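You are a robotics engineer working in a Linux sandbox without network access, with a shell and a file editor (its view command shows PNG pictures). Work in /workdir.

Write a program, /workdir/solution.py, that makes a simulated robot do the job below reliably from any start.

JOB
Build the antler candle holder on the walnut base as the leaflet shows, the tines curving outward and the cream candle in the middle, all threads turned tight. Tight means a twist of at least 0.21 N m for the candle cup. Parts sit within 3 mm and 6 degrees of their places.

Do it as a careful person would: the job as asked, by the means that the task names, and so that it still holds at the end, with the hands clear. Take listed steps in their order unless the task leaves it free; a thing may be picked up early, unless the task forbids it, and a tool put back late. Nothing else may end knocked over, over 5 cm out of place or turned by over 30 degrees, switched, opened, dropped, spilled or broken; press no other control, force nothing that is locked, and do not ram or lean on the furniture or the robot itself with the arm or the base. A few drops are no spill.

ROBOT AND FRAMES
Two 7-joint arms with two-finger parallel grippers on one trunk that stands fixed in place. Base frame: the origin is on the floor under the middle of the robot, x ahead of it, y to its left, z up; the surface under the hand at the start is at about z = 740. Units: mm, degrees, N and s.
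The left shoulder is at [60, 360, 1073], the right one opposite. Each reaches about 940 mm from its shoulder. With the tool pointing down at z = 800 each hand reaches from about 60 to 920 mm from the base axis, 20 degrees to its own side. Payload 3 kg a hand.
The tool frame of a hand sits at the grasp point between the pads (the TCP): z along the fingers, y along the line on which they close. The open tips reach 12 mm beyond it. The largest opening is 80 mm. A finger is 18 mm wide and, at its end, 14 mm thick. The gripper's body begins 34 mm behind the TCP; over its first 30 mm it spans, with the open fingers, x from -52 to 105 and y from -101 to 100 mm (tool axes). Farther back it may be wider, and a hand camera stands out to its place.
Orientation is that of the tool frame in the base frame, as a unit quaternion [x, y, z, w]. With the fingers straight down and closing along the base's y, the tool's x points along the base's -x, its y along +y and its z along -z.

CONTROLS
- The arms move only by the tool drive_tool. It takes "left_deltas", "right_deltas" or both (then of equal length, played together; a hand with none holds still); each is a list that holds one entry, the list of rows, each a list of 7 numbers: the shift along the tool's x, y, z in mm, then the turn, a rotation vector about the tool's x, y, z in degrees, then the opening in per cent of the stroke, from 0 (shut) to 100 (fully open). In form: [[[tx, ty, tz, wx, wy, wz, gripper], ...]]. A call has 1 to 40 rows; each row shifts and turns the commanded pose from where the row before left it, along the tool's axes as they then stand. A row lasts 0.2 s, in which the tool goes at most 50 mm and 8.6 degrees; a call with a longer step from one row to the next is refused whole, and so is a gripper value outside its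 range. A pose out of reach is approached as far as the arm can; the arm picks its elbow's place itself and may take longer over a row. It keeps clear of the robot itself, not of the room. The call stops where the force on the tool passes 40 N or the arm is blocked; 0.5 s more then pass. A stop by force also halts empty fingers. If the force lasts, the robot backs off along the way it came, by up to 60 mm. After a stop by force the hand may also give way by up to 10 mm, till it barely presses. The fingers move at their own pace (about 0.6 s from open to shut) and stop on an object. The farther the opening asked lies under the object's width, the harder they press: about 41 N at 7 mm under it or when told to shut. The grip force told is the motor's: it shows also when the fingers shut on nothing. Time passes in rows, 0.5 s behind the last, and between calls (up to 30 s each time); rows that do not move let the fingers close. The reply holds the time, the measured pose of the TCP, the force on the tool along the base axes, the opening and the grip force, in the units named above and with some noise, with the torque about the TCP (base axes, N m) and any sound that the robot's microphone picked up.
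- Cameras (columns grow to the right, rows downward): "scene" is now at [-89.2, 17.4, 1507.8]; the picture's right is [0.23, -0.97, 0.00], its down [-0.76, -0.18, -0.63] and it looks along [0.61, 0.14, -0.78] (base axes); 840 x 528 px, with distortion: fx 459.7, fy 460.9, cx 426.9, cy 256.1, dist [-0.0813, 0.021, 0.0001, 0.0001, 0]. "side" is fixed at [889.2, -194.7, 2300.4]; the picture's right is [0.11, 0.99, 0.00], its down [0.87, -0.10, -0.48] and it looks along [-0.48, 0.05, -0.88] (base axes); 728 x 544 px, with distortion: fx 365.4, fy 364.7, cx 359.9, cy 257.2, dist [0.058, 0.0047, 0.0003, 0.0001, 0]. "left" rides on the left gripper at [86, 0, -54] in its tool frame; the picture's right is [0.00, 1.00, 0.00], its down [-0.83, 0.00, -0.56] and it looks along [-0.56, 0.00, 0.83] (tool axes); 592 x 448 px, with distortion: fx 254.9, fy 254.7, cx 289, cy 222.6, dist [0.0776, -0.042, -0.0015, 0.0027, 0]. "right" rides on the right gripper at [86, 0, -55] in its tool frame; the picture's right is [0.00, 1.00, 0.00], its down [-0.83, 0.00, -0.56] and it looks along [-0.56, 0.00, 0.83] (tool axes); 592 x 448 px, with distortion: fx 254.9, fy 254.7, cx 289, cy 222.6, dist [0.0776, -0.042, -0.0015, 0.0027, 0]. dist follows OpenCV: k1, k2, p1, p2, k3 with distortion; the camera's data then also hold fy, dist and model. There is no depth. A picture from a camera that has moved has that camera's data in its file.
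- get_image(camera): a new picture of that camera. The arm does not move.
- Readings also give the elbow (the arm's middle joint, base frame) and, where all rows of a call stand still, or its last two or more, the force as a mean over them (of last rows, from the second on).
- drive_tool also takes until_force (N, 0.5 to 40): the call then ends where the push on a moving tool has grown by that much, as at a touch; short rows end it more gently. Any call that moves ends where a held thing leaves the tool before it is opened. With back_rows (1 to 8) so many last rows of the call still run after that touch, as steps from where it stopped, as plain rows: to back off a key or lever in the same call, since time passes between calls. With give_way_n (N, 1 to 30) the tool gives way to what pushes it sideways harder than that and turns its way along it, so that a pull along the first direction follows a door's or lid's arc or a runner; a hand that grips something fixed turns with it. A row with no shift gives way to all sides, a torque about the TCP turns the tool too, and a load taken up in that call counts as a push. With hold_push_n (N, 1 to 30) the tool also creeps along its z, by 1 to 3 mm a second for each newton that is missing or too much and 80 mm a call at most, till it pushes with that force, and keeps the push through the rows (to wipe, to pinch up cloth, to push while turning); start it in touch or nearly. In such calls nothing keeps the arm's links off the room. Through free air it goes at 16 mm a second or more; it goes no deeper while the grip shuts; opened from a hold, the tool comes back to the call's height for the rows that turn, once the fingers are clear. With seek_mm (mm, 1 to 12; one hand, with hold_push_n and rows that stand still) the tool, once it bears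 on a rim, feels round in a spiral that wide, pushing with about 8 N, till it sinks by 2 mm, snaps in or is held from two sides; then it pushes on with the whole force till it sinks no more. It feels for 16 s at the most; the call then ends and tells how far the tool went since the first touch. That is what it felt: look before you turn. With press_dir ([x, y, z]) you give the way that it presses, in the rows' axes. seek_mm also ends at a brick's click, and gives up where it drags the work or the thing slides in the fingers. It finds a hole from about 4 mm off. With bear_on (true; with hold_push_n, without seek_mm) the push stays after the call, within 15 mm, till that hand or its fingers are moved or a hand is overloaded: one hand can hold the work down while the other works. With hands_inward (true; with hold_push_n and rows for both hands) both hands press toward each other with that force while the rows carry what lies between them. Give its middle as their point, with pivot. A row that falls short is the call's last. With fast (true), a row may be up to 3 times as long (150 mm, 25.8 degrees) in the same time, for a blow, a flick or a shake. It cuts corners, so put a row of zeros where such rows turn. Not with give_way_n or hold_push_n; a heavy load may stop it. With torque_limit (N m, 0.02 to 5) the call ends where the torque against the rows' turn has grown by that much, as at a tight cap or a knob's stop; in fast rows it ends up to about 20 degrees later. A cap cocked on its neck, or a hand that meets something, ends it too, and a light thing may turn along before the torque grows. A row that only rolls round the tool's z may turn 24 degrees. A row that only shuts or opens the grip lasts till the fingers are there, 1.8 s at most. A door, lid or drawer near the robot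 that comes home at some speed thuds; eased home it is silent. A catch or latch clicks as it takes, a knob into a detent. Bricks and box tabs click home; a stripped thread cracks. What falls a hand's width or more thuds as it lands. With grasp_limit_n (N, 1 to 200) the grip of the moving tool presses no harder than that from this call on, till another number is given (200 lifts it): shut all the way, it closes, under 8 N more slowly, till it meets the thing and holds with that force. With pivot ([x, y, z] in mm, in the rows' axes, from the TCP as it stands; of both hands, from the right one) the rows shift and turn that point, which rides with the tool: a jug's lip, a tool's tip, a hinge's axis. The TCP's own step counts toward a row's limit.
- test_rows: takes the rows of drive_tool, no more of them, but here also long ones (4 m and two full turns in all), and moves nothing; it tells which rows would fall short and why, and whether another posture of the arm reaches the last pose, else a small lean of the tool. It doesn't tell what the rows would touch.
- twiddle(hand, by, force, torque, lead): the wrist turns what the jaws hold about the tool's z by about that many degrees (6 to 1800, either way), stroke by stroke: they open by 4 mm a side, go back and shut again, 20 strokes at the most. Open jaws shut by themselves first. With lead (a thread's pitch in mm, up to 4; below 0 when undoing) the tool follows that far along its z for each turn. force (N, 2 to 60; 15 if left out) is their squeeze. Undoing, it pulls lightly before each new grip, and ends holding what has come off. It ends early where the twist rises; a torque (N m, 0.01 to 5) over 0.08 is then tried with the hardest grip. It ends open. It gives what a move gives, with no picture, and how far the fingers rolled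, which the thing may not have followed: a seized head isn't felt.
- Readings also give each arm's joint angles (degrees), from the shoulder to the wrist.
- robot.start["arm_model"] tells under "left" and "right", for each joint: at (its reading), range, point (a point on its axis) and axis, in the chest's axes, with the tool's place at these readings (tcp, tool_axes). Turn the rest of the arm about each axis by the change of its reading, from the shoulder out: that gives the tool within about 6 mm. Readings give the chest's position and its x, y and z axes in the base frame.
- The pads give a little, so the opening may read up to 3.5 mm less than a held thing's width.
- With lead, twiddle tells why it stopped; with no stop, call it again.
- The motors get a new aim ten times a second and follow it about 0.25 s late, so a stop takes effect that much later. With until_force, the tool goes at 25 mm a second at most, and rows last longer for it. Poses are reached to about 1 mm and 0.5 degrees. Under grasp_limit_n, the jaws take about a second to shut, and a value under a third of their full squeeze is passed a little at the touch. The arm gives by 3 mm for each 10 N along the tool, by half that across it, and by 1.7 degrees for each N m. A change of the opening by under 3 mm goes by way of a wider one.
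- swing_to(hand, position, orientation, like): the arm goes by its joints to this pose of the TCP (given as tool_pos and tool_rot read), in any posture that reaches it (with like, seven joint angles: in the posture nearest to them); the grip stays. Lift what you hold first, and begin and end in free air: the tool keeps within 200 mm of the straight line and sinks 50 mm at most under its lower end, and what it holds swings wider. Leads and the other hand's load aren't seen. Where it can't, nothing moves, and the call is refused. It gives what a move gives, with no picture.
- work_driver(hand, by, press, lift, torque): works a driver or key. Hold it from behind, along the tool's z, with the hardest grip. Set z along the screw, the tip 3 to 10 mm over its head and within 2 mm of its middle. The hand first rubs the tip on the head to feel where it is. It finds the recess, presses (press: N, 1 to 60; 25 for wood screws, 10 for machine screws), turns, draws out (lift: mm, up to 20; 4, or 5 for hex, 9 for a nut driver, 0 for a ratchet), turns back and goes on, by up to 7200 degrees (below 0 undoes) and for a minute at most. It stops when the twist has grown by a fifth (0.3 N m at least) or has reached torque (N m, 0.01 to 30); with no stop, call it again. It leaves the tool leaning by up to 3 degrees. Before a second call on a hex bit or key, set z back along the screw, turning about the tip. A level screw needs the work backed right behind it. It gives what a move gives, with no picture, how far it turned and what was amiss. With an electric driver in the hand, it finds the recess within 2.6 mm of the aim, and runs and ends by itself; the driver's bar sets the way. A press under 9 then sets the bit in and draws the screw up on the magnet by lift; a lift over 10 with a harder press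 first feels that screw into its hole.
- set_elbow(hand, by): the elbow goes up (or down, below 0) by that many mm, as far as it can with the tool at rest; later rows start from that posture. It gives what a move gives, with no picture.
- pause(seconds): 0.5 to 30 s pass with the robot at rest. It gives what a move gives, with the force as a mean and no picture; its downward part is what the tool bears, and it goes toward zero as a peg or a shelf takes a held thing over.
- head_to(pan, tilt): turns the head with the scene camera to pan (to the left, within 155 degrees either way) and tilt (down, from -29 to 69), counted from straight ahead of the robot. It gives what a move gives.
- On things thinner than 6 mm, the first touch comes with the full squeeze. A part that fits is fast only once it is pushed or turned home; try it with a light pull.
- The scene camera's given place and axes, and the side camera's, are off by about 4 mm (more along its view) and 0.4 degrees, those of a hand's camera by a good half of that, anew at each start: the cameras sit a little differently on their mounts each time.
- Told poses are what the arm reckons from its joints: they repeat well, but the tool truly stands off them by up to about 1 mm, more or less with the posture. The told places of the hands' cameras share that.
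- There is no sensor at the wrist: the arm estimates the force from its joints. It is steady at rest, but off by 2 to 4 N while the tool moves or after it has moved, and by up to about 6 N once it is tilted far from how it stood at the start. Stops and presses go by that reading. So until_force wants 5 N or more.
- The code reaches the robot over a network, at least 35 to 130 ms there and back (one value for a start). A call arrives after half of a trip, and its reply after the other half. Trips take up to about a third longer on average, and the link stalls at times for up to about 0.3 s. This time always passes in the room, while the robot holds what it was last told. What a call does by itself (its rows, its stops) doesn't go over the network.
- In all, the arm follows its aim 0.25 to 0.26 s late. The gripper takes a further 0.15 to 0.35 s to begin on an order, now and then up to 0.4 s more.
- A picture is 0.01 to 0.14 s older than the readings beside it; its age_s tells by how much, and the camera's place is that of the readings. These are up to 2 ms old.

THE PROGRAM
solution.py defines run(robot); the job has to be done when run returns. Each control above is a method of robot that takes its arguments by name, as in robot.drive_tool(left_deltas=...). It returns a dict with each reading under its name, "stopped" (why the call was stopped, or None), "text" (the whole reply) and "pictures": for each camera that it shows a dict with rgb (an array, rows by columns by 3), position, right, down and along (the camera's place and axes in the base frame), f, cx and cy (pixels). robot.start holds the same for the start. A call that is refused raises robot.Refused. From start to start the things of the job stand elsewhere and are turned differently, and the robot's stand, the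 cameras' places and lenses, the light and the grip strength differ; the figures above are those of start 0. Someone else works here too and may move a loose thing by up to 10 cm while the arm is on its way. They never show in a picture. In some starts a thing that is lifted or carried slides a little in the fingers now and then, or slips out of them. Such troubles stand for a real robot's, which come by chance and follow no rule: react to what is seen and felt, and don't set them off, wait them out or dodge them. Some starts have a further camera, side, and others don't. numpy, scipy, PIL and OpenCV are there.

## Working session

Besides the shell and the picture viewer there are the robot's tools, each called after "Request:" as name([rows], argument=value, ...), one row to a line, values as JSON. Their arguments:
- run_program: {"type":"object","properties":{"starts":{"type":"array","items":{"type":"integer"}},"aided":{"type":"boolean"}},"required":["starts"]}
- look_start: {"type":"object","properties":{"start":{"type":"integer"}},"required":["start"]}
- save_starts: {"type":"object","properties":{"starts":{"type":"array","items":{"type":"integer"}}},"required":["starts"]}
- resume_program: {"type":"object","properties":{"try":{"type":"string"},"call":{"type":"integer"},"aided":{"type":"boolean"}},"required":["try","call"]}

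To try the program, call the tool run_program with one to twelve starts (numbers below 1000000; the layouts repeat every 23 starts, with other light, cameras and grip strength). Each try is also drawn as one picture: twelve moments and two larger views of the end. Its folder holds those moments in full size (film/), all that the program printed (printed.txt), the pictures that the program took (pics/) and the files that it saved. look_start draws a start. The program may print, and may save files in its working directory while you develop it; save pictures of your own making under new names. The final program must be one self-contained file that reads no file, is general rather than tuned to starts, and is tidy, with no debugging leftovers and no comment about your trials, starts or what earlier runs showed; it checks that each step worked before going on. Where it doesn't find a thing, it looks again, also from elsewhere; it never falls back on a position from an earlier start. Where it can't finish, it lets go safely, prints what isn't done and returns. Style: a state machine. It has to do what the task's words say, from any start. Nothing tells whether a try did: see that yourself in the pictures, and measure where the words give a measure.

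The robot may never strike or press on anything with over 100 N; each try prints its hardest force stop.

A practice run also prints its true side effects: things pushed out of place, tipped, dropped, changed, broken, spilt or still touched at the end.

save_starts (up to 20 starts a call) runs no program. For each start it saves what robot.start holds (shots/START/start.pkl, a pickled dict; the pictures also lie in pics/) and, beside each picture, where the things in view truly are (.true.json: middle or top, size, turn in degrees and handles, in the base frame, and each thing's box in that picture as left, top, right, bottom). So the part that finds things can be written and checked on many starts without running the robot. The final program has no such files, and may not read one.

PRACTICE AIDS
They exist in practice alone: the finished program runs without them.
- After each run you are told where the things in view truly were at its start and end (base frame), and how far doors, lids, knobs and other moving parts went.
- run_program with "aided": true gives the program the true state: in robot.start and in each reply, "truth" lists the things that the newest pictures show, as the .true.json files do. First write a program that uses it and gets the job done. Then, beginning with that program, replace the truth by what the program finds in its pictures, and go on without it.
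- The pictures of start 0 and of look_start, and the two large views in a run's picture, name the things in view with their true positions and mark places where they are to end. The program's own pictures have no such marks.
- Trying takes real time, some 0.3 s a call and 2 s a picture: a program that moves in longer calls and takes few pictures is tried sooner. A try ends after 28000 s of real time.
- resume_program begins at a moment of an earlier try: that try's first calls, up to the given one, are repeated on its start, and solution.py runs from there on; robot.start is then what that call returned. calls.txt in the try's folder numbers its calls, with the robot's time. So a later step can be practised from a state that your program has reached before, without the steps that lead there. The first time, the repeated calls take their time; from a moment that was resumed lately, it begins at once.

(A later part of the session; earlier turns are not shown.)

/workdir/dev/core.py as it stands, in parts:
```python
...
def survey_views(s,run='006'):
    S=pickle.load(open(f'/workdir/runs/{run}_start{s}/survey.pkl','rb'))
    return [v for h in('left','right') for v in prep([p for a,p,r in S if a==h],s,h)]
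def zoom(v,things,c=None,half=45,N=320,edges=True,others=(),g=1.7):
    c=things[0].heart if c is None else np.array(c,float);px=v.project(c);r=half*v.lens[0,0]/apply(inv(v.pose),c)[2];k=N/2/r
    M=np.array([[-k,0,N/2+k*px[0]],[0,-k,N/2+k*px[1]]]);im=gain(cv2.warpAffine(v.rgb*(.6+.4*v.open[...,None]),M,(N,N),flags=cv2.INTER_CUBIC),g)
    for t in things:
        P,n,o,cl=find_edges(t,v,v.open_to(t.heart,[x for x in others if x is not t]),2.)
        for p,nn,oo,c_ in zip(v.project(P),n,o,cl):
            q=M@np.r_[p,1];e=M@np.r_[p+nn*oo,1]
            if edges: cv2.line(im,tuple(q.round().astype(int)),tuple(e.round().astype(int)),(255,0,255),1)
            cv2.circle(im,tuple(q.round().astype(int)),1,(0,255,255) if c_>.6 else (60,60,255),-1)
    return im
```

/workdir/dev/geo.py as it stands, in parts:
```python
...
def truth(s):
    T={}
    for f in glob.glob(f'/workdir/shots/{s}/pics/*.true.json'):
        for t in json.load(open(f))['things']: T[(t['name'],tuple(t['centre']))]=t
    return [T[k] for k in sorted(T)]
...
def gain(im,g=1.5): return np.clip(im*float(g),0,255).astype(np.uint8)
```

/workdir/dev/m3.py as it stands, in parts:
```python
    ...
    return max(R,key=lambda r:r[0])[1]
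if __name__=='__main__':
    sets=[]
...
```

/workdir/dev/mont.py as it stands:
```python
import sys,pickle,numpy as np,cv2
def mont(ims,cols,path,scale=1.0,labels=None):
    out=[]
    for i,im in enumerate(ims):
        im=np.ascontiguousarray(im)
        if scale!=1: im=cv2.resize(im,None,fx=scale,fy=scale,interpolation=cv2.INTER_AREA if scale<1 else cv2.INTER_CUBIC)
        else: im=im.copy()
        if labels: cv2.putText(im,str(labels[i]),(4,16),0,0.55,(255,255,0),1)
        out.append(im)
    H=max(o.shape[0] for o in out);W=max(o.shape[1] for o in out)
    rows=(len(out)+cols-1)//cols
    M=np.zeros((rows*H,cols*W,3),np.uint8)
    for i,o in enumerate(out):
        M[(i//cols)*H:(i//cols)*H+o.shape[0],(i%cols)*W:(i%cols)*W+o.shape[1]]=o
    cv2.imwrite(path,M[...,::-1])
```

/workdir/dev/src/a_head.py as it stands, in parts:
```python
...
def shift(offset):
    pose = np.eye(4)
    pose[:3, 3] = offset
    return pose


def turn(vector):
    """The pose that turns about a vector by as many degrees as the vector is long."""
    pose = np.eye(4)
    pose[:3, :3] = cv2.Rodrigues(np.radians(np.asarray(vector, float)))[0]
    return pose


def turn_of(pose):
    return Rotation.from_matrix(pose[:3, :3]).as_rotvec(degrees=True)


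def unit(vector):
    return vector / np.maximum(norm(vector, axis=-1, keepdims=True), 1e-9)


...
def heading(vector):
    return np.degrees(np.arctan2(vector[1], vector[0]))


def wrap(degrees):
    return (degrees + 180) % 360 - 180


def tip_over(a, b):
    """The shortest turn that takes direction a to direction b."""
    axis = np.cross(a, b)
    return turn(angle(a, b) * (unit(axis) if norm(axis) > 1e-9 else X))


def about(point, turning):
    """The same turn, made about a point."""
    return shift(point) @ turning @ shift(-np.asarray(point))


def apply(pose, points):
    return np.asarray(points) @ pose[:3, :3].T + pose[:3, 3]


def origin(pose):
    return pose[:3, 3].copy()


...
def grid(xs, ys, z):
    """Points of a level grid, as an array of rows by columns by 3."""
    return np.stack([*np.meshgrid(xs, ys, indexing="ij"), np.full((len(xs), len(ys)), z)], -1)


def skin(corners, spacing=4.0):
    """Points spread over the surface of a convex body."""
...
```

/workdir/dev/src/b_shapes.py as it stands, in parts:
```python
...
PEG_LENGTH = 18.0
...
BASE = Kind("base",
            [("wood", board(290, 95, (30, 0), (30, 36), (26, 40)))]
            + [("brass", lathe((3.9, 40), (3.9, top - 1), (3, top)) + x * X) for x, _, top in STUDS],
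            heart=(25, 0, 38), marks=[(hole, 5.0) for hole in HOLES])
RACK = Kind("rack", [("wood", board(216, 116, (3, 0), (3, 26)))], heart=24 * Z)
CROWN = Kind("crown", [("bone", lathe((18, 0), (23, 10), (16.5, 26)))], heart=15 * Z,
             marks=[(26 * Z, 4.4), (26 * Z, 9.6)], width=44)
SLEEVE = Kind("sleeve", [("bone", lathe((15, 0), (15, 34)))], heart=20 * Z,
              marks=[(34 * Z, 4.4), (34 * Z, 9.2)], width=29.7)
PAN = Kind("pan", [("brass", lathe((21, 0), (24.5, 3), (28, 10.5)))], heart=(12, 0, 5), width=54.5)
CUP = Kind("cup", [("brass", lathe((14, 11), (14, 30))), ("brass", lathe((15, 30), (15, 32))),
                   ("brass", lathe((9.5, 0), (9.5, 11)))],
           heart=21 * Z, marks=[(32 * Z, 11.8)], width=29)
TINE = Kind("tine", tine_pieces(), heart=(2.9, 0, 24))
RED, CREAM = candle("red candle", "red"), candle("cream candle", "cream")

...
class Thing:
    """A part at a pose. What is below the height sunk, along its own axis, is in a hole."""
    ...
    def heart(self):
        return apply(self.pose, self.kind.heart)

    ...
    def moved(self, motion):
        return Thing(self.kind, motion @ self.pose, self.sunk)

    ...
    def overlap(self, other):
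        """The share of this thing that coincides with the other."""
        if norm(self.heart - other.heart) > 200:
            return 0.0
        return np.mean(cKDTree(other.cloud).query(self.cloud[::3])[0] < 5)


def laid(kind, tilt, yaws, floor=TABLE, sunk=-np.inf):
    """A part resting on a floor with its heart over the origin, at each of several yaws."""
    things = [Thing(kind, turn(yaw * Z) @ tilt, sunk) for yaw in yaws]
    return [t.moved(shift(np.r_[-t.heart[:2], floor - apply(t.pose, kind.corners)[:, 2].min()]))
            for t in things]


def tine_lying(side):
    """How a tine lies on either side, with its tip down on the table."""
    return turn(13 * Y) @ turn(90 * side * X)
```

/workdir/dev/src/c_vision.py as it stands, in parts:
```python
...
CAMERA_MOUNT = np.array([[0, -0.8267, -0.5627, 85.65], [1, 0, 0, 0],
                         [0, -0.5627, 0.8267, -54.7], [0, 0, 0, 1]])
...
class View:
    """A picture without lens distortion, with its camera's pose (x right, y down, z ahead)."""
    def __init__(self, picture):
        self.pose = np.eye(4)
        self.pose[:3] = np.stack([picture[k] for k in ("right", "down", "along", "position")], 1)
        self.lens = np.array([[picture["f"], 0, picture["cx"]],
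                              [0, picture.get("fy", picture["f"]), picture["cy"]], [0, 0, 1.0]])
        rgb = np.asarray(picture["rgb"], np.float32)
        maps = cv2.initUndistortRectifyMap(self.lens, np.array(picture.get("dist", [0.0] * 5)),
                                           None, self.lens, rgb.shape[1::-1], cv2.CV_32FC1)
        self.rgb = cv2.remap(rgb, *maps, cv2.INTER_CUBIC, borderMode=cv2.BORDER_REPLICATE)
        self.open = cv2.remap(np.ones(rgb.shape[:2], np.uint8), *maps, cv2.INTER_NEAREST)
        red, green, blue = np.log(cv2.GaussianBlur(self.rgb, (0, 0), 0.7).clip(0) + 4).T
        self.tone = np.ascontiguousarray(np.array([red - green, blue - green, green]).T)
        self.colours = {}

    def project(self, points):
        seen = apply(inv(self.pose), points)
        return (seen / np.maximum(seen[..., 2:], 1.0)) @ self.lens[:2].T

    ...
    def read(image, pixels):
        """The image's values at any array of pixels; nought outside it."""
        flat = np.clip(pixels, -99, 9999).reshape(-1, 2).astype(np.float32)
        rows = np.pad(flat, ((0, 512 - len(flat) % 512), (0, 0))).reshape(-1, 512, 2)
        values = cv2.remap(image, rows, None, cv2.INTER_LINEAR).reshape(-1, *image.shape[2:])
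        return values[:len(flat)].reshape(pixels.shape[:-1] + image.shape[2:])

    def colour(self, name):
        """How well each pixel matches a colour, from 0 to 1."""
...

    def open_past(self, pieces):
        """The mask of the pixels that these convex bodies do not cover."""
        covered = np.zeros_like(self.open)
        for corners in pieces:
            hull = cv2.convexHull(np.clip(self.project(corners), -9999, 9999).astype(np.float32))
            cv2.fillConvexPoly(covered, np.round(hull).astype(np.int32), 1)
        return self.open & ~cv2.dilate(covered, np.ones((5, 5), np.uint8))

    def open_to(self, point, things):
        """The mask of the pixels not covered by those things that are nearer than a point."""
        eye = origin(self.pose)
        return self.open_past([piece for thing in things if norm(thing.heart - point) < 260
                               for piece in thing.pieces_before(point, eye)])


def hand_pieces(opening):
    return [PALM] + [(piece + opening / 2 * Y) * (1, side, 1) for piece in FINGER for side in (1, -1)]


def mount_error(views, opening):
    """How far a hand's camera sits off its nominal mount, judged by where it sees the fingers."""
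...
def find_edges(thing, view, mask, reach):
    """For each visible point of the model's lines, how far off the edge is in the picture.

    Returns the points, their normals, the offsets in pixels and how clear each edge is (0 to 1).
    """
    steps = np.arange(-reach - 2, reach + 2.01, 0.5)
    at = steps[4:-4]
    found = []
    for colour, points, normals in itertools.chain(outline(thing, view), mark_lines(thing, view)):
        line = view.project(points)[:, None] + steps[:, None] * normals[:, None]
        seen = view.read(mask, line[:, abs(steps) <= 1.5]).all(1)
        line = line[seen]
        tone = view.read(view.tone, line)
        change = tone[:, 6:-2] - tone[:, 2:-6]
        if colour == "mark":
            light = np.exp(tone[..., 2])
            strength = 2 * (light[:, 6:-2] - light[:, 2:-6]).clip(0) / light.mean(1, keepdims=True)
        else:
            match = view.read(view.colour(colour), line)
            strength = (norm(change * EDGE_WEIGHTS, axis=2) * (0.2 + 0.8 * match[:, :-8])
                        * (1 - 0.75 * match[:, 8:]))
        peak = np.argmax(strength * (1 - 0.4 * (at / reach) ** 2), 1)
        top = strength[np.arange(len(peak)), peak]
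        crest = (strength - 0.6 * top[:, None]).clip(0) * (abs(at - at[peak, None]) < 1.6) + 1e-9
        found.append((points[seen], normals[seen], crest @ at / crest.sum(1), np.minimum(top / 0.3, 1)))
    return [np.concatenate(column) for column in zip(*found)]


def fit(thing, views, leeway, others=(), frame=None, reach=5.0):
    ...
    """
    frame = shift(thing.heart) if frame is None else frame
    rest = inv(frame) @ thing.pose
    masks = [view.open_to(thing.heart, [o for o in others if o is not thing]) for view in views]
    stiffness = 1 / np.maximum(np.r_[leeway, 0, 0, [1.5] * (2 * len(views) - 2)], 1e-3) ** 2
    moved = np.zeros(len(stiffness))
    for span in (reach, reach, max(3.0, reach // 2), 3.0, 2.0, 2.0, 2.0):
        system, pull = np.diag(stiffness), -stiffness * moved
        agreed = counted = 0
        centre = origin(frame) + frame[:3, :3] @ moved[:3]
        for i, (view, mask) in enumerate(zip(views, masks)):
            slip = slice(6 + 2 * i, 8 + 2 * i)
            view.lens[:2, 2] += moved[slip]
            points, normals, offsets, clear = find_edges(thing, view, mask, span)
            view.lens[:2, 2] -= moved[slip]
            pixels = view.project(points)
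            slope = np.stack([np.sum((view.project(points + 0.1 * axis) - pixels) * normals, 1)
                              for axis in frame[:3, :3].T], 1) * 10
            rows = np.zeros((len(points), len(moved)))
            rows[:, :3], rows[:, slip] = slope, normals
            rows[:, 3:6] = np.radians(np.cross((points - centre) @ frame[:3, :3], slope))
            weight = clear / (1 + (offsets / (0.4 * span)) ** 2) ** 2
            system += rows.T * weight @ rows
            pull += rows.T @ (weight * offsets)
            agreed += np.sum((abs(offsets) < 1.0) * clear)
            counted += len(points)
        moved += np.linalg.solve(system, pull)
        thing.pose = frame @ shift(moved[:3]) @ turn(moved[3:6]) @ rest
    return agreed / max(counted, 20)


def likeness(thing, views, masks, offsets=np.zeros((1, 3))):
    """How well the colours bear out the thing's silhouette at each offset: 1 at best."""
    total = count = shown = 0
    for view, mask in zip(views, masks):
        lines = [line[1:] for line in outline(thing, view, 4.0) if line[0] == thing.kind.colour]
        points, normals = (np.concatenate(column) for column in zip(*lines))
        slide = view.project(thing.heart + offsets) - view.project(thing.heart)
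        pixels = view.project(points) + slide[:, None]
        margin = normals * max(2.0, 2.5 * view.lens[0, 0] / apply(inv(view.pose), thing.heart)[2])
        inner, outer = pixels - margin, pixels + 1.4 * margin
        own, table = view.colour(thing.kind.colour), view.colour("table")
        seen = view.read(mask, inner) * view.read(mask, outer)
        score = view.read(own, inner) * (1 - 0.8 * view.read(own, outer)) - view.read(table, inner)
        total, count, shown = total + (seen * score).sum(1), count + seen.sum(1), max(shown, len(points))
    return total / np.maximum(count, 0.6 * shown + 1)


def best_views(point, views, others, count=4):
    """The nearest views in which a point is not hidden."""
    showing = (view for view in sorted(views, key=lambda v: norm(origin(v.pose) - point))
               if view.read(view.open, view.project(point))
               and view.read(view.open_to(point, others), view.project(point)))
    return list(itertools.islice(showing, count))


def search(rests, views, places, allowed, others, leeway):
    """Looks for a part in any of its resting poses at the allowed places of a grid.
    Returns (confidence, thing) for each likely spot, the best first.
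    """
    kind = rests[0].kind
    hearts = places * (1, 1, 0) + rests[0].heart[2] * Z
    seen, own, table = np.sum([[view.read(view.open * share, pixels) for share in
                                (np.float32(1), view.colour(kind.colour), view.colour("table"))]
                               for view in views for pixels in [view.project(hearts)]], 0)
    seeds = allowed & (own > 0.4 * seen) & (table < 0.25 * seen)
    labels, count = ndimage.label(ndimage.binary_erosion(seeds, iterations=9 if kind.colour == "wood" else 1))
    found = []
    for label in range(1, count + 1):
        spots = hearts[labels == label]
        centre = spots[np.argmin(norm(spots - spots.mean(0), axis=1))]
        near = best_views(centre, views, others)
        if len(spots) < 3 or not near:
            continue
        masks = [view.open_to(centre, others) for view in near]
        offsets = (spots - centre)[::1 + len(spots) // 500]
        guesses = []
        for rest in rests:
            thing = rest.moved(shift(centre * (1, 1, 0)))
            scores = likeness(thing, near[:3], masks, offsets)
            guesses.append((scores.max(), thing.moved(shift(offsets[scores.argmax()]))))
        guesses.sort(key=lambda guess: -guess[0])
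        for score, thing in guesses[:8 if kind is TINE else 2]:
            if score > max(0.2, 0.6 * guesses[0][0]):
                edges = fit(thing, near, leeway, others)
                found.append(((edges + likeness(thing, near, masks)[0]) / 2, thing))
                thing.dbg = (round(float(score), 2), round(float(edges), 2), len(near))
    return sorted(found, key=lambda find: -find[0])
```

```bash
cd /workdir/dev && cat > src/d_arm.py <<'E'


# ----------------------------------------------------------------------------- the arms

OPEN = 80.0
UPPER_ARM, FOREARM, FOREARM_KINK = 326.6, 392.8, 12.1
WRIST_BACK, WRIST_ASIDE = 207.0, 88.0
# Boxes round the hand in the tool frame. A finger's are counted from its pad.
BODY_BOXES = np.array([[(-21, -88, -70), (21, 88, -34)], [(-16, -100, -70), (16, 100, -41)],
                       [(-32, -102, -105), (32, 102, -70)], [(-52, -18, -82), (-21, 18, -46)],
                       [(70, -14, -83), (95, 14, -46)], [(95, -14, -83), (109, 14, -60)],
                       [(21, -8, -95), (70, 8, -62)], [(0, -75, -150), (75, 75, -105)],
                       [(-50, -50, -290), (50, 50, -105)]], float)
FINGER_BOXES = np.array([[(-9, 0, -7), (9, 14, 8.5)], [(-4, 0, 8.5), (4, 14, 12)],
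                         [(-9, 8, -15), (9, 21, -7)], [(-10, 12, -34), (10, 26.5, -15)]], float)


class Setback(Exception):
    """A step did not go as planned."""


def hand_boxes(opening, padding=0.0):
    finger = FINGER_BOXES + opening / 2 * Y
    return np.vstack([finger, np.sort(finger * (1, -1, 1), 1), BODY_BOXES + [[-padding], [padding]]])


def gap_to(boxes, pose, points, most=20.0):
    """The distance from boxes that ride on a pose to the nearest of the points, up to most."""
    own = apply(inv(pose), points)
    own = own[own[:, 2] < boxes[:, 1, 2].max() + most]
    own = own[((own > boxes[:, 0].min(0) - most) & (own < boxes[:, 1].max(0) + most)).all(1)]
    for low, high in boxes:
        near = own[own[:, 2] < high[2] + most]
        most = norm(near - near.clip(low, high), axis=1).min(initial=most)
    return most


def hand_cloud(opening):
    return np.vstack([skin(box(*corners.T), 8.0) for corners in hand_boxes(opening)])


def table_tone(views):
    """The colour of the table: the greenest one that is common in these views."""
    places = grid(np.arange(300, 800, 8.0), np.arange(-300, 500, 8.0), TABLE)
    tones = np.vstack([view.read(view.tone, pixels)[view.read(view.open, pixels) > 0, :2]
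                       for view in views for pixels in [view.project(places)]])
    tone = np.median(tones[tones[:, 0] <= np.percentile(tones[:, 0], 30)], 0)
    for _ in range(5):
        tone = np.median(tones[norm(tones - tone, axis=1) < 0.08], 0)
    return tone


def drive(rows, **options):
    """Plays rows, given for each arm, together; returns why the robot stopped early, if it did."""
    length = max(map(len, rows.values()))
    rows = {arm: own + [arm.row()] * (length - len(own)) for arm, own in rows.items()}
    for first in range(0, length, 40):
        deltas = {arm.name + "_deltas": [own[first:first + 40]] for arm, own in rows.items()}
        reading = next(iter(rows)).robot.drive_tool(**deltas, **options)
        for arm in rows:
            arm.reading = reading
        if reading["stopped"]:
            return reading["stopped"]
    return None


def go_together(paths):
    """Takes each arm through its list of poses in free air."""
    stopped = drive({arm: arm.rows_through(path) for arm, path in paths.items()})
    arrived = [arm.note_arrival(path[-1]) for arm, path in paths.items()]
    for arm in paths:
        arm.check_hold()
    if stopped or not all(arrived):
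        raise Setback(stopped or "an arm fell short of its goal")


class Arm:
    """One arm with its gripper and its camera."""

    def __init__(self, robot, name):
        self.robot, self.name, self.reading = robot, name, robot.start
        model = robot.start["arm_model"][name]
        self.shoulder = np.add(robot.start["chest position"], model["point"][1])
        self.roll_sign = np.sign(np.dot(model["axis"][6], model["tool_axes"][2]))
        self.roll_range = np.sort(self.roll_sign * np.array(model["range"][6]))
        self.aim = self.pose
        self.opening = OPEN
        self.held = None
        self.held_width = 0.0
        self.camera_offsets = []
        self.mount, self.table_tone = CAMERA_MOUNT, np.zeros(2)

    @property
    def pose(self):
        pose = shift(self.reading[self.name + "_tool_pos"])
        pose[:3, :3] = Rotation.from_quat(self.reading[self.name + "_tool_rot"]).as_matrix()
        return pose

    @property
    def width(self):
        return self.reading[self.name + "_gripper_width"]

    @property
    def roll(self):
        return self.roll_sign * self.reading[self.name + "_joint angles"][6]

    @property
    def load(self):
        """The held part in the base frame; held has it in the tool frame."""
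        return self.held.moved(self.pose)

    def posture(self, pose):
        """Wrist and elbow, and the wrist's bend and roll, with the tool at a pose and the elbow up."""
        axis = pose[:3, 2]
        ahead = unit(origin(pose) - self.shoulder)
        for _ in range(6):
            aside = unit(ahead - (ahead @ axis) * axis)
            wrist = origin(pose) - WRIST_BACK * axis - WRIST_ASIDE * aside
            stretch, out = norm(wrist - self.shoulder), unit(wrist - self.shoulder)
            along = min(UPPER_ARM, (stretch ** 2 + UPPER_ARM ** 2 - FOREARM ** 2) / (2 * stretch))
            elbow = (self.shoulder + along * out
                     + np.sqrt(max(UPPER_ARM ** 2 - along ** 2, 0)) * unit(Z - out[2] * out))
            ahead = unit(wrist - elbow)
            ahead = unit(ahead - np.tan(np.radians(FOREARM_KINK)) * unit(Z - ahead[2] * ahead))
        roll, middle = -heading(-aside @ pose[:3, :3]), self.roll_range.mean()
        bend = np.degrees(np.arccos(np.clip(ahead @ axis, -1, 1)))
        return wrist, elbow, bend, middle + wrap(roll - middle)

    def strain(self, pose):
        """How awkward a pose is for the arm: nought if easy, infinite if out of reach."""
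        wrist, _, bend, roll = self.posture(pose)
        stretch = norm(wrist - self.shoulder)
        spare_roll = min(roll - self.roll_range[0], self.roll_range[1] - roll)
        if not (240 < stretch < 710 and 22 < bend < 150 and spare_roll > 15):
            return np.inf
        return 0.2 * max(0, stretch - 660) + 0.3 * max(0, 40 - bend) + 0.2 * max(0, 35 - spare_roll)

    def between(self, start, goal, step=45.0, step_angle=8.3):
        """Poses that ease from one to the other, rolling the way round that the wrist allows."""
        way = origin(goal) - origin(start)
        swing = tip_over(start[:3, 2], goal[:3, 2])
        change = self.posture(goal)[3] - self.posture(start)[3]
        roll = change + wrap(turn_of(inv(swing @ start) @ goal)[2] - change)
        rows = max(norm(way) / step, np.hypot(roll, norm(turn_of(swing))) / step_angle)
        count = int(np.ceil(rows)) + (3 if rows > 0.1 else 1)
        from_end = np.minimum(np.arange(count), np.arange(count)[::-1]) + 0.5
        pace = np.sin(np.minimum(from_end / 3, 1) * np.pi / 2) ** 2
        return [shift(s * way) @ about(origin(start), turn(s * turn_of(swing))) @ start @ turn(s * roll * Z)
                for s in np.cumsum(pace) / pace.sum()]

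    def row(self, step=np.eye(4)):
        return [float(v) for v in (*origin(step), *turn_of(step), 100 * self.opening / OPEN)]

    def rows_through(self, path):
        poses = [self.aim]
        for goal in path:
            poses += self.between(poses[-1], goal)
        return [self.row(inv(a) @ b) for a, b in zip(poses, poses[1:])]

    def note_arrival(self, goal):
        """Keeps track of the commanded pose; tells whether the tool got to the goal."""
        miss = inv(goal) @ self.pose
        off = max(norm(origin(miss)), 1.5 * norm(turn_of(miss)))
        share = 1.0 if off > 1.8 else 0.3
        self.aim = goal @ shift(share * origin(miss)) @ turn(share * turn_of(miss))
        return off < 6

    def check_hold(self):
        if self.held and self.width < 0.5 * self.held_width:
            name, self.held = self.held.kind.name, None
            raise Setback(f"the {name} slipped out of the fingers")

    def go(self, *path):
        go_together({self: path})

    def settle(self, goal):
        """Goes to a pose and then takes out what is left of the error."""
        self.go(goal)
        miss = origin(goal) - origin(self.pose)
        if norm(miss[:2]) > 0.45:
            self.go(shift(0.6 * miss) @ self.aim)

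    def feel(self, way, force=7.0, pace=4.0):
        """Moves slowly along a vector till it meets something; returns how far it fell short."""
        count = int(np.ceil(norm(way) / pace))
        step = shift(way @ self.aim[:3, :3] / count)
        touched = drive({self: [self.row(step)] * count}, until_force=force)
        gone = (origin(self.pose) - origin(self.aim)) @ unit(way)
        self.aim = shift(gone * unit(way) if touched else way) @ self.aim
        self.check_hold()
        return norm(way) - gone

    def jaws(self, opening, **options):
        self.opening = opening
        drive({self: [self.row()]}, **options)

    def grip(self, thing, least, most):
        """Shuts the jaws on a thing, which is held if the opening comes to lie in a range."""
        self.jaws(0.0, grasp_limit_n=200)
        if not least < self.width < most:
            raise Setback(f"the jaws shut to {self.width:.0f} mm, not on the {thing.kind.name}")
        self.held, self.held_width = Thing(thing.kind, inv(self.pose) @ thing.pose), self.width

    def let_go(self, opening):
        self.held = None
        self.jaws(opening)

    def snapshot(self):
        """A picture of the hand's camera, with the pose of the tool that it was taken at."""
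        view = View(self.robot.get_image(camera=self.name)["pictures"][self.name])
        tool = view.pose @ inv(CAMERA_MOUNT)
        self.camera_offsets.append(origin(tool) - origin(self.pose))
        view.tool = shift(-np.median(self.camera_offsets, 0)) @ tool
        view.opening = self.width
        return view

    def calibrate(self, snapshots):
        """Learns where the camera sits and how it sees the table from snapshots with open jaws."""
        self.mount = shift(mount_error(snapshots, OPEN)) @ CAMERA_MOUNT
        self.table_tone = table_tone(snapshots)

    def develop(self, view):
        """Applies the calibration to a snapshot and masks the fingers."""
        view.pose = view.tool @ self.mount
        view.tone[..., :2] -= self.table_tone
        pieces = hand_pieces(view.opening)
        if self.held:
            pieces = [np.maximum(piece, (2, -np.inf, -np.inf)) for piece in pieces]
        view.open = view.open_past([apply(view.tool, piece) for piece in pieces])
        return view

    def look(self):
        return self.develop(self.snapshot())


class Obstacles:
    """What one arm has to keep clear of: points, the table and the walls at its left and back."""

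    def __init__(self, arm, points, back, side):
        self.arm, self.points, self.walls = arm, points, np.array([back, side])
        self.tall = points[points[:, 2] > TABLE + 120]

    def gap(self, pose, opening, carrying=False):
        """The room left round the hand and forearm at a pose, up to 20 mm."""
        boxes = hand_boxes(opening)
        corners = apply(pose, np.vstack([box(*b.T) for b in boxes]))
        if corners[:, 2].min() < TABLE + 0.9 or corners[-8 * len(BODY_BOXES):, 2].min() < TABLE + 3:
            return 0.0
        wrist, elbow, _, _ = self.arm.posture(pose)
        forearm = np.linspace(wrist, elbow, 6)[:4]
        gap = min((self.walls - corners[:, :2]).min(), (self.walls - forearm[:, :2]).min() - 70, 20.0)
        if gap <= 0 or norm(self.tall - forearm[:, None], axis=2).min(initial=99) < 75:
            return 0.0
        boxes = hand_boxes(opening, padding=2.0)
        if carrying and self.arm.held:
            cloud = self.arm.held.cloud
            boxes = np.vstack([boxes, [[cloud.min(0), cloud.max(0)]]])
        return gap_to(boxes, pose, self.points, gap)

    def cost(self, stations):
        """The cost of passing through stations, each a pose and an opening; infinite if it can't."""
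        strain = max(self.arm.strain(pose) for pose, _ in stations)
        gap = 20.0
        for pose, opening in stations:
            gap = min(gap, self.gap(pose, opening)) if strain < np.inf and gap >= 1.5 else 0.0
        return strain + 0.12 * max(0.0, 12 - gap) ** 2 if gap >= 1.5 else np.inf

    def route(self, goal):
        """The lowest free path from where the arm is to a goal: out, across and in."""
        arm, start = self.arm, self.arm.aim
        room = min(12.0, *(self.gap(pose, arm.opening, True) - 1 for pose in (start, goal)))
        backs = [0 * X, -70 * Y, -80 * X, -120 * Y, -110 * X - 70 * Y, -170 * X, -200 * X - 90 * Y]
        level = max(start[2, 3], goal[2, 3])

        def free(a, b, least):
            return all(arm.strain(pose) < np.inf and self.gap(pose, arm.opening, True) >= least
                       for pose in arm.between(a, b, 25.0, 12.0)[1:-1])

        def doors(pose, height):
            tries = (shift(back + (height - pose[2, 3]) * Z) @ pose for back in backs)
            return [door for door in tries if free(pose, door, room)][:4]

        if free(start, goal, max(room, 4.0)):
            return [goal]
        for height in level + np.array([0, 30, 60, 100, 140, 190, 250]):
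            for out, into in itertools.product(doors(start, height), doors(goal, height)):
                if free(out, into, 12.0):
                    return [door for door, end in ((out, start), (into, goal))
                            if not np.allclose(door, end)] + [goal]
        raise Setback(f"the {arm.name} arm has no free way")


def cheapest(options, extra):
    """Of (cost, option) pairs, the one that costs least with extra(option) added, and that cost."""
    best, least = None, np.inf
    for cost, option in sorted(options, key=lambda pair: pair[0]):
        if cost >= least:
            break
        total = cost + extra(option)
        if total < least:
            best, least = option, total
    return best, least
E
cat > src/e_world.py <<'E'


# ----------------------------------------------------------------------------- the table

KIT = {BASE: 1, RACK: 1, RED: 2, CREAM: 1, PAN: 3, CUP: 3, SLEEVE: 3, CROWN: 1, TINE: 4}
CELL = 2.5
WALL_GAP = 12.0
LEAFLET_SLOPE, LEAFLET_HEIGHT = 1.7, 270.0
CANDLE_DEPTH = 21.0
UPRIGHT = np.eye(4)
FLAT_LEEWAY, TINE_LEEWAY = (4, 4, 0.4, 0, 0, 5), (4, 4, 3, 6, 6, 10)


def usual_rests(kind):
    """The ways a part is mostly found: (poses, leeway, the kind it is on or None for the table)."""
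    rack_top = TABLE + RACK.height
    if kind is TINE:
        yield ([t for side in (1, -1) for t in laid(TINE, tine_lying(side), range(0, 360, 15))],
               TINE_LEEWAY, None)
        yield laid(TINE, UPRIGHT, range(0, 360, 15), rack_top - PEG_LENGTH, 0), (3, 3, 3, 2, 2, 10), RACK
        return
    if kind in (RED, CREAM):
        yield laid(kind, UPRIGHT, [0], rack_top - CANDLE_DEPTH, CANDLE_DEPTH), FLAT_LEEWAY, RACK
    yield laid(kind, UPRIGHT, range(0, 180, 4) if kind in (BASE, RACK) else [0]), FLAT_LEEWAY, None


def odd_rests(kind):
    """The ways a part is found when it has fallen or leans on something."""
    if kind is TINE:
        tilts = [turn(pitch * X) @ tine_lying(side) for pitch in (-40, -20, 0, 20, 40) for side in (1, -1)]
        rests = [rest for tilt in tilts for rest in laid(TINE, tilt, range(0, 360, 20))]
        for height in (8, 20, 32):
            yield ([rest.moved(shift((TABLE + height - rest.heart[2]) * Z)) for rest in rests],
                   (6, 6, 8, 25, 25, 15), None)


def height_cloud(places, heights):
    """Points on the top and the flanks of a height map."""
    lowest_beside = ndimage.minimum_filter(heights, 3)
    layers = [places[heights > 0] + np.outer(heights[heights > 0], Z)]
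    for level in np.arange(6, heights.max(), 8.0):
        layers.append(places[(heights > level + 6) & (lowest_beside < level - 5)] + level * Z)
    return np.vstack(layers)


class World:
    """What is known of the table and of everything on it."""

    def __init__(self):
        self.standing = []
        self.built = []
        self.clutter = np.zeros((0, 3))
        self.places = self.green = self.usable = self.leaflets = None
        self.back = self.edge = 0.0

    def of_kind(self, kind):
        return [thing for thing in self.standing if thing.kind is kind]

    @property
    def base(self):
        if not self.of_kind(BASE):
            raise Setback("the base is not to be seen")
        return self.of_kind(BASE)[0]

    @property
    def things(self):
        """Everything in the base frame; built holds the mounted parts in the walnut base's."""
        return self.standing + [part.moved(base.pose) for base in self.of_kind(BASE) for part in self.built]

    def besides(self, thing):
        return [other for other in self.things if other is not thing]

    def missing(self, kind, held=()):
        return KIT[kind] - sum(thing.kind is kind for thing in (*self.standing, *self.built, *held))

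    def chart(self, views):
        """Finds the table's limits and the leaflets that lean at its back."""
        places = grid(np.arange(220, 1180, CELL), np.arange(-620, 900, CELL), TABLE)
        green = np.any([view.shows_table(places) for view in views], 0)
        x, y = places[..., 0], places[..., 1]
        self.edge = y[0, green[x[:, 0] < 800].mean(0) > 0.25].max()
        near, self.back = x[green.sum(1) > 30, 0][[0, -1]]
        on_table = (x > near) & (x < self.back - 10) & (y < self.edge + 8)
        wide = cv2.morphologyEx((~green & (y < self.edge)).astype(np.uint8), cv2.MORPH_OPEN,
                                np.ones((61, 61), np.uint8)) > 0
        wide = np.logical_and.accumulate((wide | (x > self.back - 80))[::-1])[::-1]
        wide &= wide[x[:, 0] < self.back - 120].any(0)
        wide = ndimage.binary_dilation(wide, iterations=2)
        self.leaflets = wide * np.minimum(8 + LEAFLET_SLOPE * CELL * np.cumsum(wide, 0), LEAFLET_HEIGHT)
        self.leaflets[x > self.back] = 0
        self.places, self.green, self.usable = places, green, on_table & ~wide

    def footprint(self, things, margin):
        """The cells of the table under these things and within a margin of them."""
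        under = np.zeros(self.green.shape, np.uint8)
        for piece in (piece for thing in things for piece in thing.pieces):
            cells = np.round((piece - self.places[0, 0])[:, 1::-1] / CELL).astype(np.int32)
            cv2.fillConvexPoly(under, cv2.convexHull(cells), 1)
        return cv2.distanceTransform(1 - under, cv2.DIST_L2, 3) * CELL <= margin

    def forget_moved(self, views, held=()):
        """Drops the things that the views show to be gone from their places, and returns them."""
        gone = []
        for thing in self.standing:
            others = self.besides(thing) + list(held)
            near = [view for view in best_views(thing.heart, views, others)
                    if norm(origin(view.pose) - thing.heart) < 2 * (view.pose[2, 3] - TABLE)]
            if near:
                score, shown = likeness(thing, near, [view.open_to(thing.heart, others) for view in near],
                                        box((-3, 0, 3), (-3, 0, 3), (0,)))
                if shown.min() > 0.5 and score.max() < 0.2:
                    gone.append(thing)
        self.standing = [thing for thing in self.standing if thing not in gone]
        return gone

    def find_missing(self, views, ways=usual_rests, kinds=KIT, held=(), sure=0.62):
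        """Searches the views for the parts of the kit whose place is not known."""
        for kind in kinds:
            for rests, leeway, support in ways(kind):
                if self.missing(kind, held) <= 0:
                    break
                allowed = self.footprint(self.of_kind(support), 0) if support else self.usable
                allowed = allowed & ~self.footprint([t for t in self.things if t.kind is not support], 0)
                for confidence, thing in search(rests, views, self.places, allowed,
                                                self.things + list(held), leeway):
                    if (confidence > sure and self.missing(kind, held) > 0
                            and all(thing.overlap(other) < 0.45 for other in self.things)):
                        self.standing.append(thing)

    def map_clutter(self, views):
        """Takes whatever else hides the table for an obstacle, as tall as the views allow."""
        strange = self.usable & ~self.green & ~self.footprint(self.things, 8)
        strange = ndimage.binary_opening(ndimage.binary_fill_holes(strange), iterations=2)
        pieces = [piece for thing in self.things for piece in thing.pieces]
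        known = [view.open - view.open_past(pieces) for view in views]
        heights = self.leaflets.copy()
        labels, count = ndimage.label(strange)
        breadth = 2 * CELL * ndimage.distance_transform_edt(strange)
        for blob in (labels == label for label in range(1, count + 1)):
            column, height = self.places[blob], 0.0
            while len(column) and height < 3 * breadth[blob].max() and breadth[blob].max() < 90:
                height += 10
                for view, mask in zip(views, known):
                    raised = column + height * Z
                    column = column[~view.shows_table(raised) & (view.read(mask, view.project(raised)) == 0)]
            heights[ndimage.binary_dilation(blob, iterations=2)] = height + 10 if height else LEAFLET_HEIGHT
        self.clutter = height_cloud(self.places[::3, ::3], heights[::3, ::3])

    def cloud(self, without=None):
        return np.vstack([self.clutter] + [thing.cloud for thing in self.besides(without)])

    def free_spots(self, room):
        """Places on the open table that have this much room all round, and the room they have."""
        spots = self.places[::8, ::8]
        spots = spots[ndimage.binary_erosion(self.usable[::8, ::8], iterations=4)]
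        distance = cKDTree(self.cloud()[:, :2]).query(spots[:, :2])[0]
        return list(zip(spots[distance > room], distance[distance > room]))
E
python - <<'E'
s=open('src/c_vision.py').read()
s=s.replace('''        self.colours = {}
''','''        self.colours = {}
        self.tool = self.opening = None
''')
s=s.replace('''    def open_past(self''','''    def shows_table(self, points):
        return self.read(self.colour("table") * self.open, self.project(points)) > 0.75

    def open_past(self''')
s=s.replace('''    """How well the colours bear out the thing's silhouette at each offset: 1 at best."""''','''    """For each offset, how well the colours bear out a thing's silhouette and how much is in view."""''')
s=s.replace('''    return total / np.maximum(count, 0.6 * shown + 1)''','''    return total / np.maximum(count, 0.5 * shown + 1), count / (shown + 1)''')
s=s.replace("scores = likeness(thing, near[:3], masks, offsets)","scores, _ = likeness(thing, near[:3], masks, offsets)").replace("likeness(thing, near, masks)[0])","likeness(thing, near, masks)[0][0])")
s=s.replace('''    labels, count = ndimage.label(ndimage.binary_erosion(seeds, iterations=9 if kind.colour == "wood" else 1))''','''    breadth = 33 if kind in (BASE, RACK) else 3
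    labels, count = ndimage.label(ndimage.uniform_filter(seeds.astype(float), breadth) > 0.7)''')
s=s.replace('''        offsets = (spots - centre)[::1 + len(spots) // 500]''','''        offsets = spots - centre
        if len(spots) > 400:
            offsets = np.unique(np.round(offsets / 6), axis=0) * 6''')
s=s.replace("light = np.exp(tone[..., 2])","light = np.exp(tone[..., 2] + tone[..., 0])")
s=s.replace('''    Returns the points, their normals, the offsets in pixels and how clear each edge is (0 to 1).''','''    Returns the points, their normals, the offsets in pixels, how clear each edge is (0 to 1) and
    which of the points are on marks.''')
s=s.replace('''np.minimum(top / 0.3, 1)))''','''np.minimum(top / 0.3, 1),
                      np.full(len(top), colour == "mark")))''')
s=s.replace("        agreed = counted = 0\n","        agreed, marks = [], []\n").replace("offsets, clear = find_edges","offsets, clear, on_mark = find_edges")
s=s.replace('''            agreed += np.sum((abs(offsets) < 1.0) * clear)
            counted += len(points)
''','''            agreed.extend((abs(offsets) < np.maximum(1.0, 0.7 * norm(slope, axis=1))) * clear)
            marks.extend(on_mark)
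''').replace('''    return agreed / max(counted, 20)''','''    share = sum(agreed) / max(len(agreed), 20)
    return min(share, np.mean(agreed, where=marks) + 0.2) if sum(marks) >= 20 else share''')
open('src/c_vision.py','w').write(s)
s=open('src/b_shapes.py').read()
s=s.replace("heart=(25, 0, 38)","heart=(20, 0, 38)").replace("heart=(12, 0, 5), width=54.5)","heart=(12, 0, 5),\n           marks=[(1.5 * Z, 4.2)], width=54.5)")
open('src/b_shapes.py','w').write(s)
s=open('core.py').read().replace("P,n,o,cl=find","P,n,o,cl,_=find");open('core.py','w').write(s)
E
cat > chk.py <<'E'
from core import *
import core
NM={'sleeve':'sleeve','red candle':'candle','cream candle':'candle','cup':'cup','pan':'pan','crown':'crown','base':'base','tine':'tine','rack':'rack'}
_search=core.search
def srch(*a):
    F=_search(*a)
    for c,t in F:t.conf=c
    if a[0][0].kind is TINE and len(a[0])>60: print('   odd',[(round(float(c),2),t.dbg,*t.heart.round().astype(int).tolist()) for c,t in F[:2]])
    return F
core.search=srch
def plan_view(w,V,k=.5):
    G=w.places;W=np.array([v.read(v.open,v.project(G))/(1+norm((G-origin(v.pose))[...,:2],axis=-1)) for v in V]);C=np.array([v.read(v.rgb,v.project(G)) for v in V]);im=gain(np.take_along_axis(C,W.argmax(0)[None,...,None],0)[0],1.4)
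    P=w.clutter[np.argsort(w.clutter[:,2])];c=((P-G[0,0])[:,:2]/CELL).round().astype(int);col=cv2.applyColorMap(((P[:,2:]-740)*.9).astype(np.uint8),cv2.COLORMAP_JET)[:,0,::-1]
    for d in((0,0),(0,1),(1,0),(1,1)): im[c[:,0]-d[0],c[:,1]-d[1]]=col
    f=w.footprint(w.things,0);im[f&~ndimage.binary_erosion(f)]=(0,255,255);return im[::-1,::-1]
def report(w,s):
    T=truth(s%23);o=[]
    for t in w.standing:
        ctr=apply(t.pose,(t.kind.corners.min(0)+t.kind.corners.max(0))/2);d=min([norm(ctr-x['centre']) for x in T if x['name'].endswith(NM[t.kind.name])]+[999])
        o.append('%s%.0f%s'%(t.kind.name[:3],100*getattr(t,'conf',0),'e%.0f'%d if d<30 else '?'))
    print(s,'edge',w.edge,w.back,*o,'MISSING',[k.name for k in KIT if w.missing(k)])
if __name__=='__main__':
  ims=[];zs=[]
  for s in map(int,sys.argv[1:]):
    V=survey_views(s);w=World();t0=time.time();w.chart(V);w.find_missing(V);t1=time.time();n=len(w.standing);w.find_missing(V,odd_rests,sure=.45);t2=time.time();w.map_clutter(V);print('%.0f %.0f %.0f s'%(t1-t0,t2-t1,time.time()-t2),len(w.cloud()),end=' ');report(w,s);ims.append(plan_view(w,V))
    for x in truth(s):
        if x['name'].endswith('tine') and min(norm(t.heart-x['centre']) for t in w.standing[:n])>20:
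            zs+=[zoom(v,w.standing[n:],x['centre'],70,240) for v in best_views(np.array(x['centre']),V,[])]
  pickle.dump((ims,zs),open('/tmp/ims%s.pkl'%sys.argv[1],'wb'))
E
export OMP_NUM_THREADS=1 OPENBLAS_NUM_THREADS=1; python chk.py 0 4 7 >/tmp/o1 2>&1 & python chk.py 8 20 21 >/tmp/o2 2>&1; wait; cat /tmp/o1 /tmp/o2; python -c "
import pickle;from mont import mont
a,b=pickle.load(open('/tmp/ims0.pkl','rb')),pickle.load(open('/tmp/ims8.pkl','rb'))
mont(a[0]+b[0],3,'/workdir/v/a.png');mont(a[1]+b[1],7,'/workdir/v/b.png')"
```

```text
/workdir/dev/src/e_world.py:99: RuntimeWarning: overflow encountered in multiply
  return cv2.distanceTransform(1 - under, cv2.DIST_L2, 3) * CELL <= margin
19 0 0 s 29292 0 edge 542.5 1035.0 bas88e0 rac79? red88e1 cre96e1 pan89e1 pan89e1 pan89e2 cup86? cup86e0 cup84? sle92e2 sle90e1 sle88e3 cro85e2 tin95e2 tin94e5 tin82e3 tin81e3 MISSING ['red candle']
   odd [(0.66, (0.65, 0.66, 2), 526, 543, 749), (0.57, (0.6, 0.59, 2), 508, 543, 749)]
20 20 0 s 30438 4 edge 540.0 1082.5 bas90e1 rac77? red92e1 red80e1 cre96e1 pan94e2 pan91e1 pan91e1 cup84e2 cup84? cup82? sle97e2 sle95e1 sle91e2 cro84e1 tin92e4 tin90e3 tin86e3 tin66? MISSING []
   odd [(0.51, (0.54, 0.47, 2), 540, 596, 750), (0.44, (0.59, 0.47, 2), 947, 594, 746)]
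14 17 0 s 33219 7 edge 592.5 1032.5 bas89e1 rac71? red89e1 red89e2 cre93e2 pan92e1 pan90e1 pan86e1 cup84? cup84? cup82e0 sle98e2 sle91e1 sle89e1 cro78e1 tin91e2 tin89e4 tin89e4 tin51? MISSING []
/workdir/dev/src/e_world.py:99: RuntimeWarning: overflow encountered in multiply
  return cv2.distanceTransform(1 - under, cv2.DIST_L2, 3) * CELL <= margin
16 0 0 s 30148 8 edge 540.0 1082.5 bas84e1 rac79? red91e1 red89e1 cre97e2 pan90e2 pan90e2 pan88e3 cup83? cup79e2 cup77? sle91e1 sle87e3 sle85e1 cro81e3 tin93e2 tin92e2 tin86e3 tin83e4 MISSING []
17 0 0 s 29684 20 edge 540.0 1035.0 bas75e2 rac72? red85e3 red79e2 cre70e3 pan96e2 pan91e2 pan90e2 cup86? cup84? cup84e1 sle95e2 sle95e2 sle94e2 cro83e1 tin94e4 tin88e2 tin80e10 tin75e5 MISSING []
   odd [(0.66, (0.69, 0.58, 2), 553, -605, 746), (0.66, (0.67, 0.59, 2), 562, -603, 748)]
22 23 1 s 34429 21 edge 645.0 1035.0 bas89e1 rac90? red98e2 red76e1 cre97e1 pan93e1 pan90e0 pan83e1 cup91e1 cup83? cup83? sle95e1 sle94e1 sle92e0 cro83e2 tin95e4 tin95e3 tin76e3 tin66? MISSING []
```

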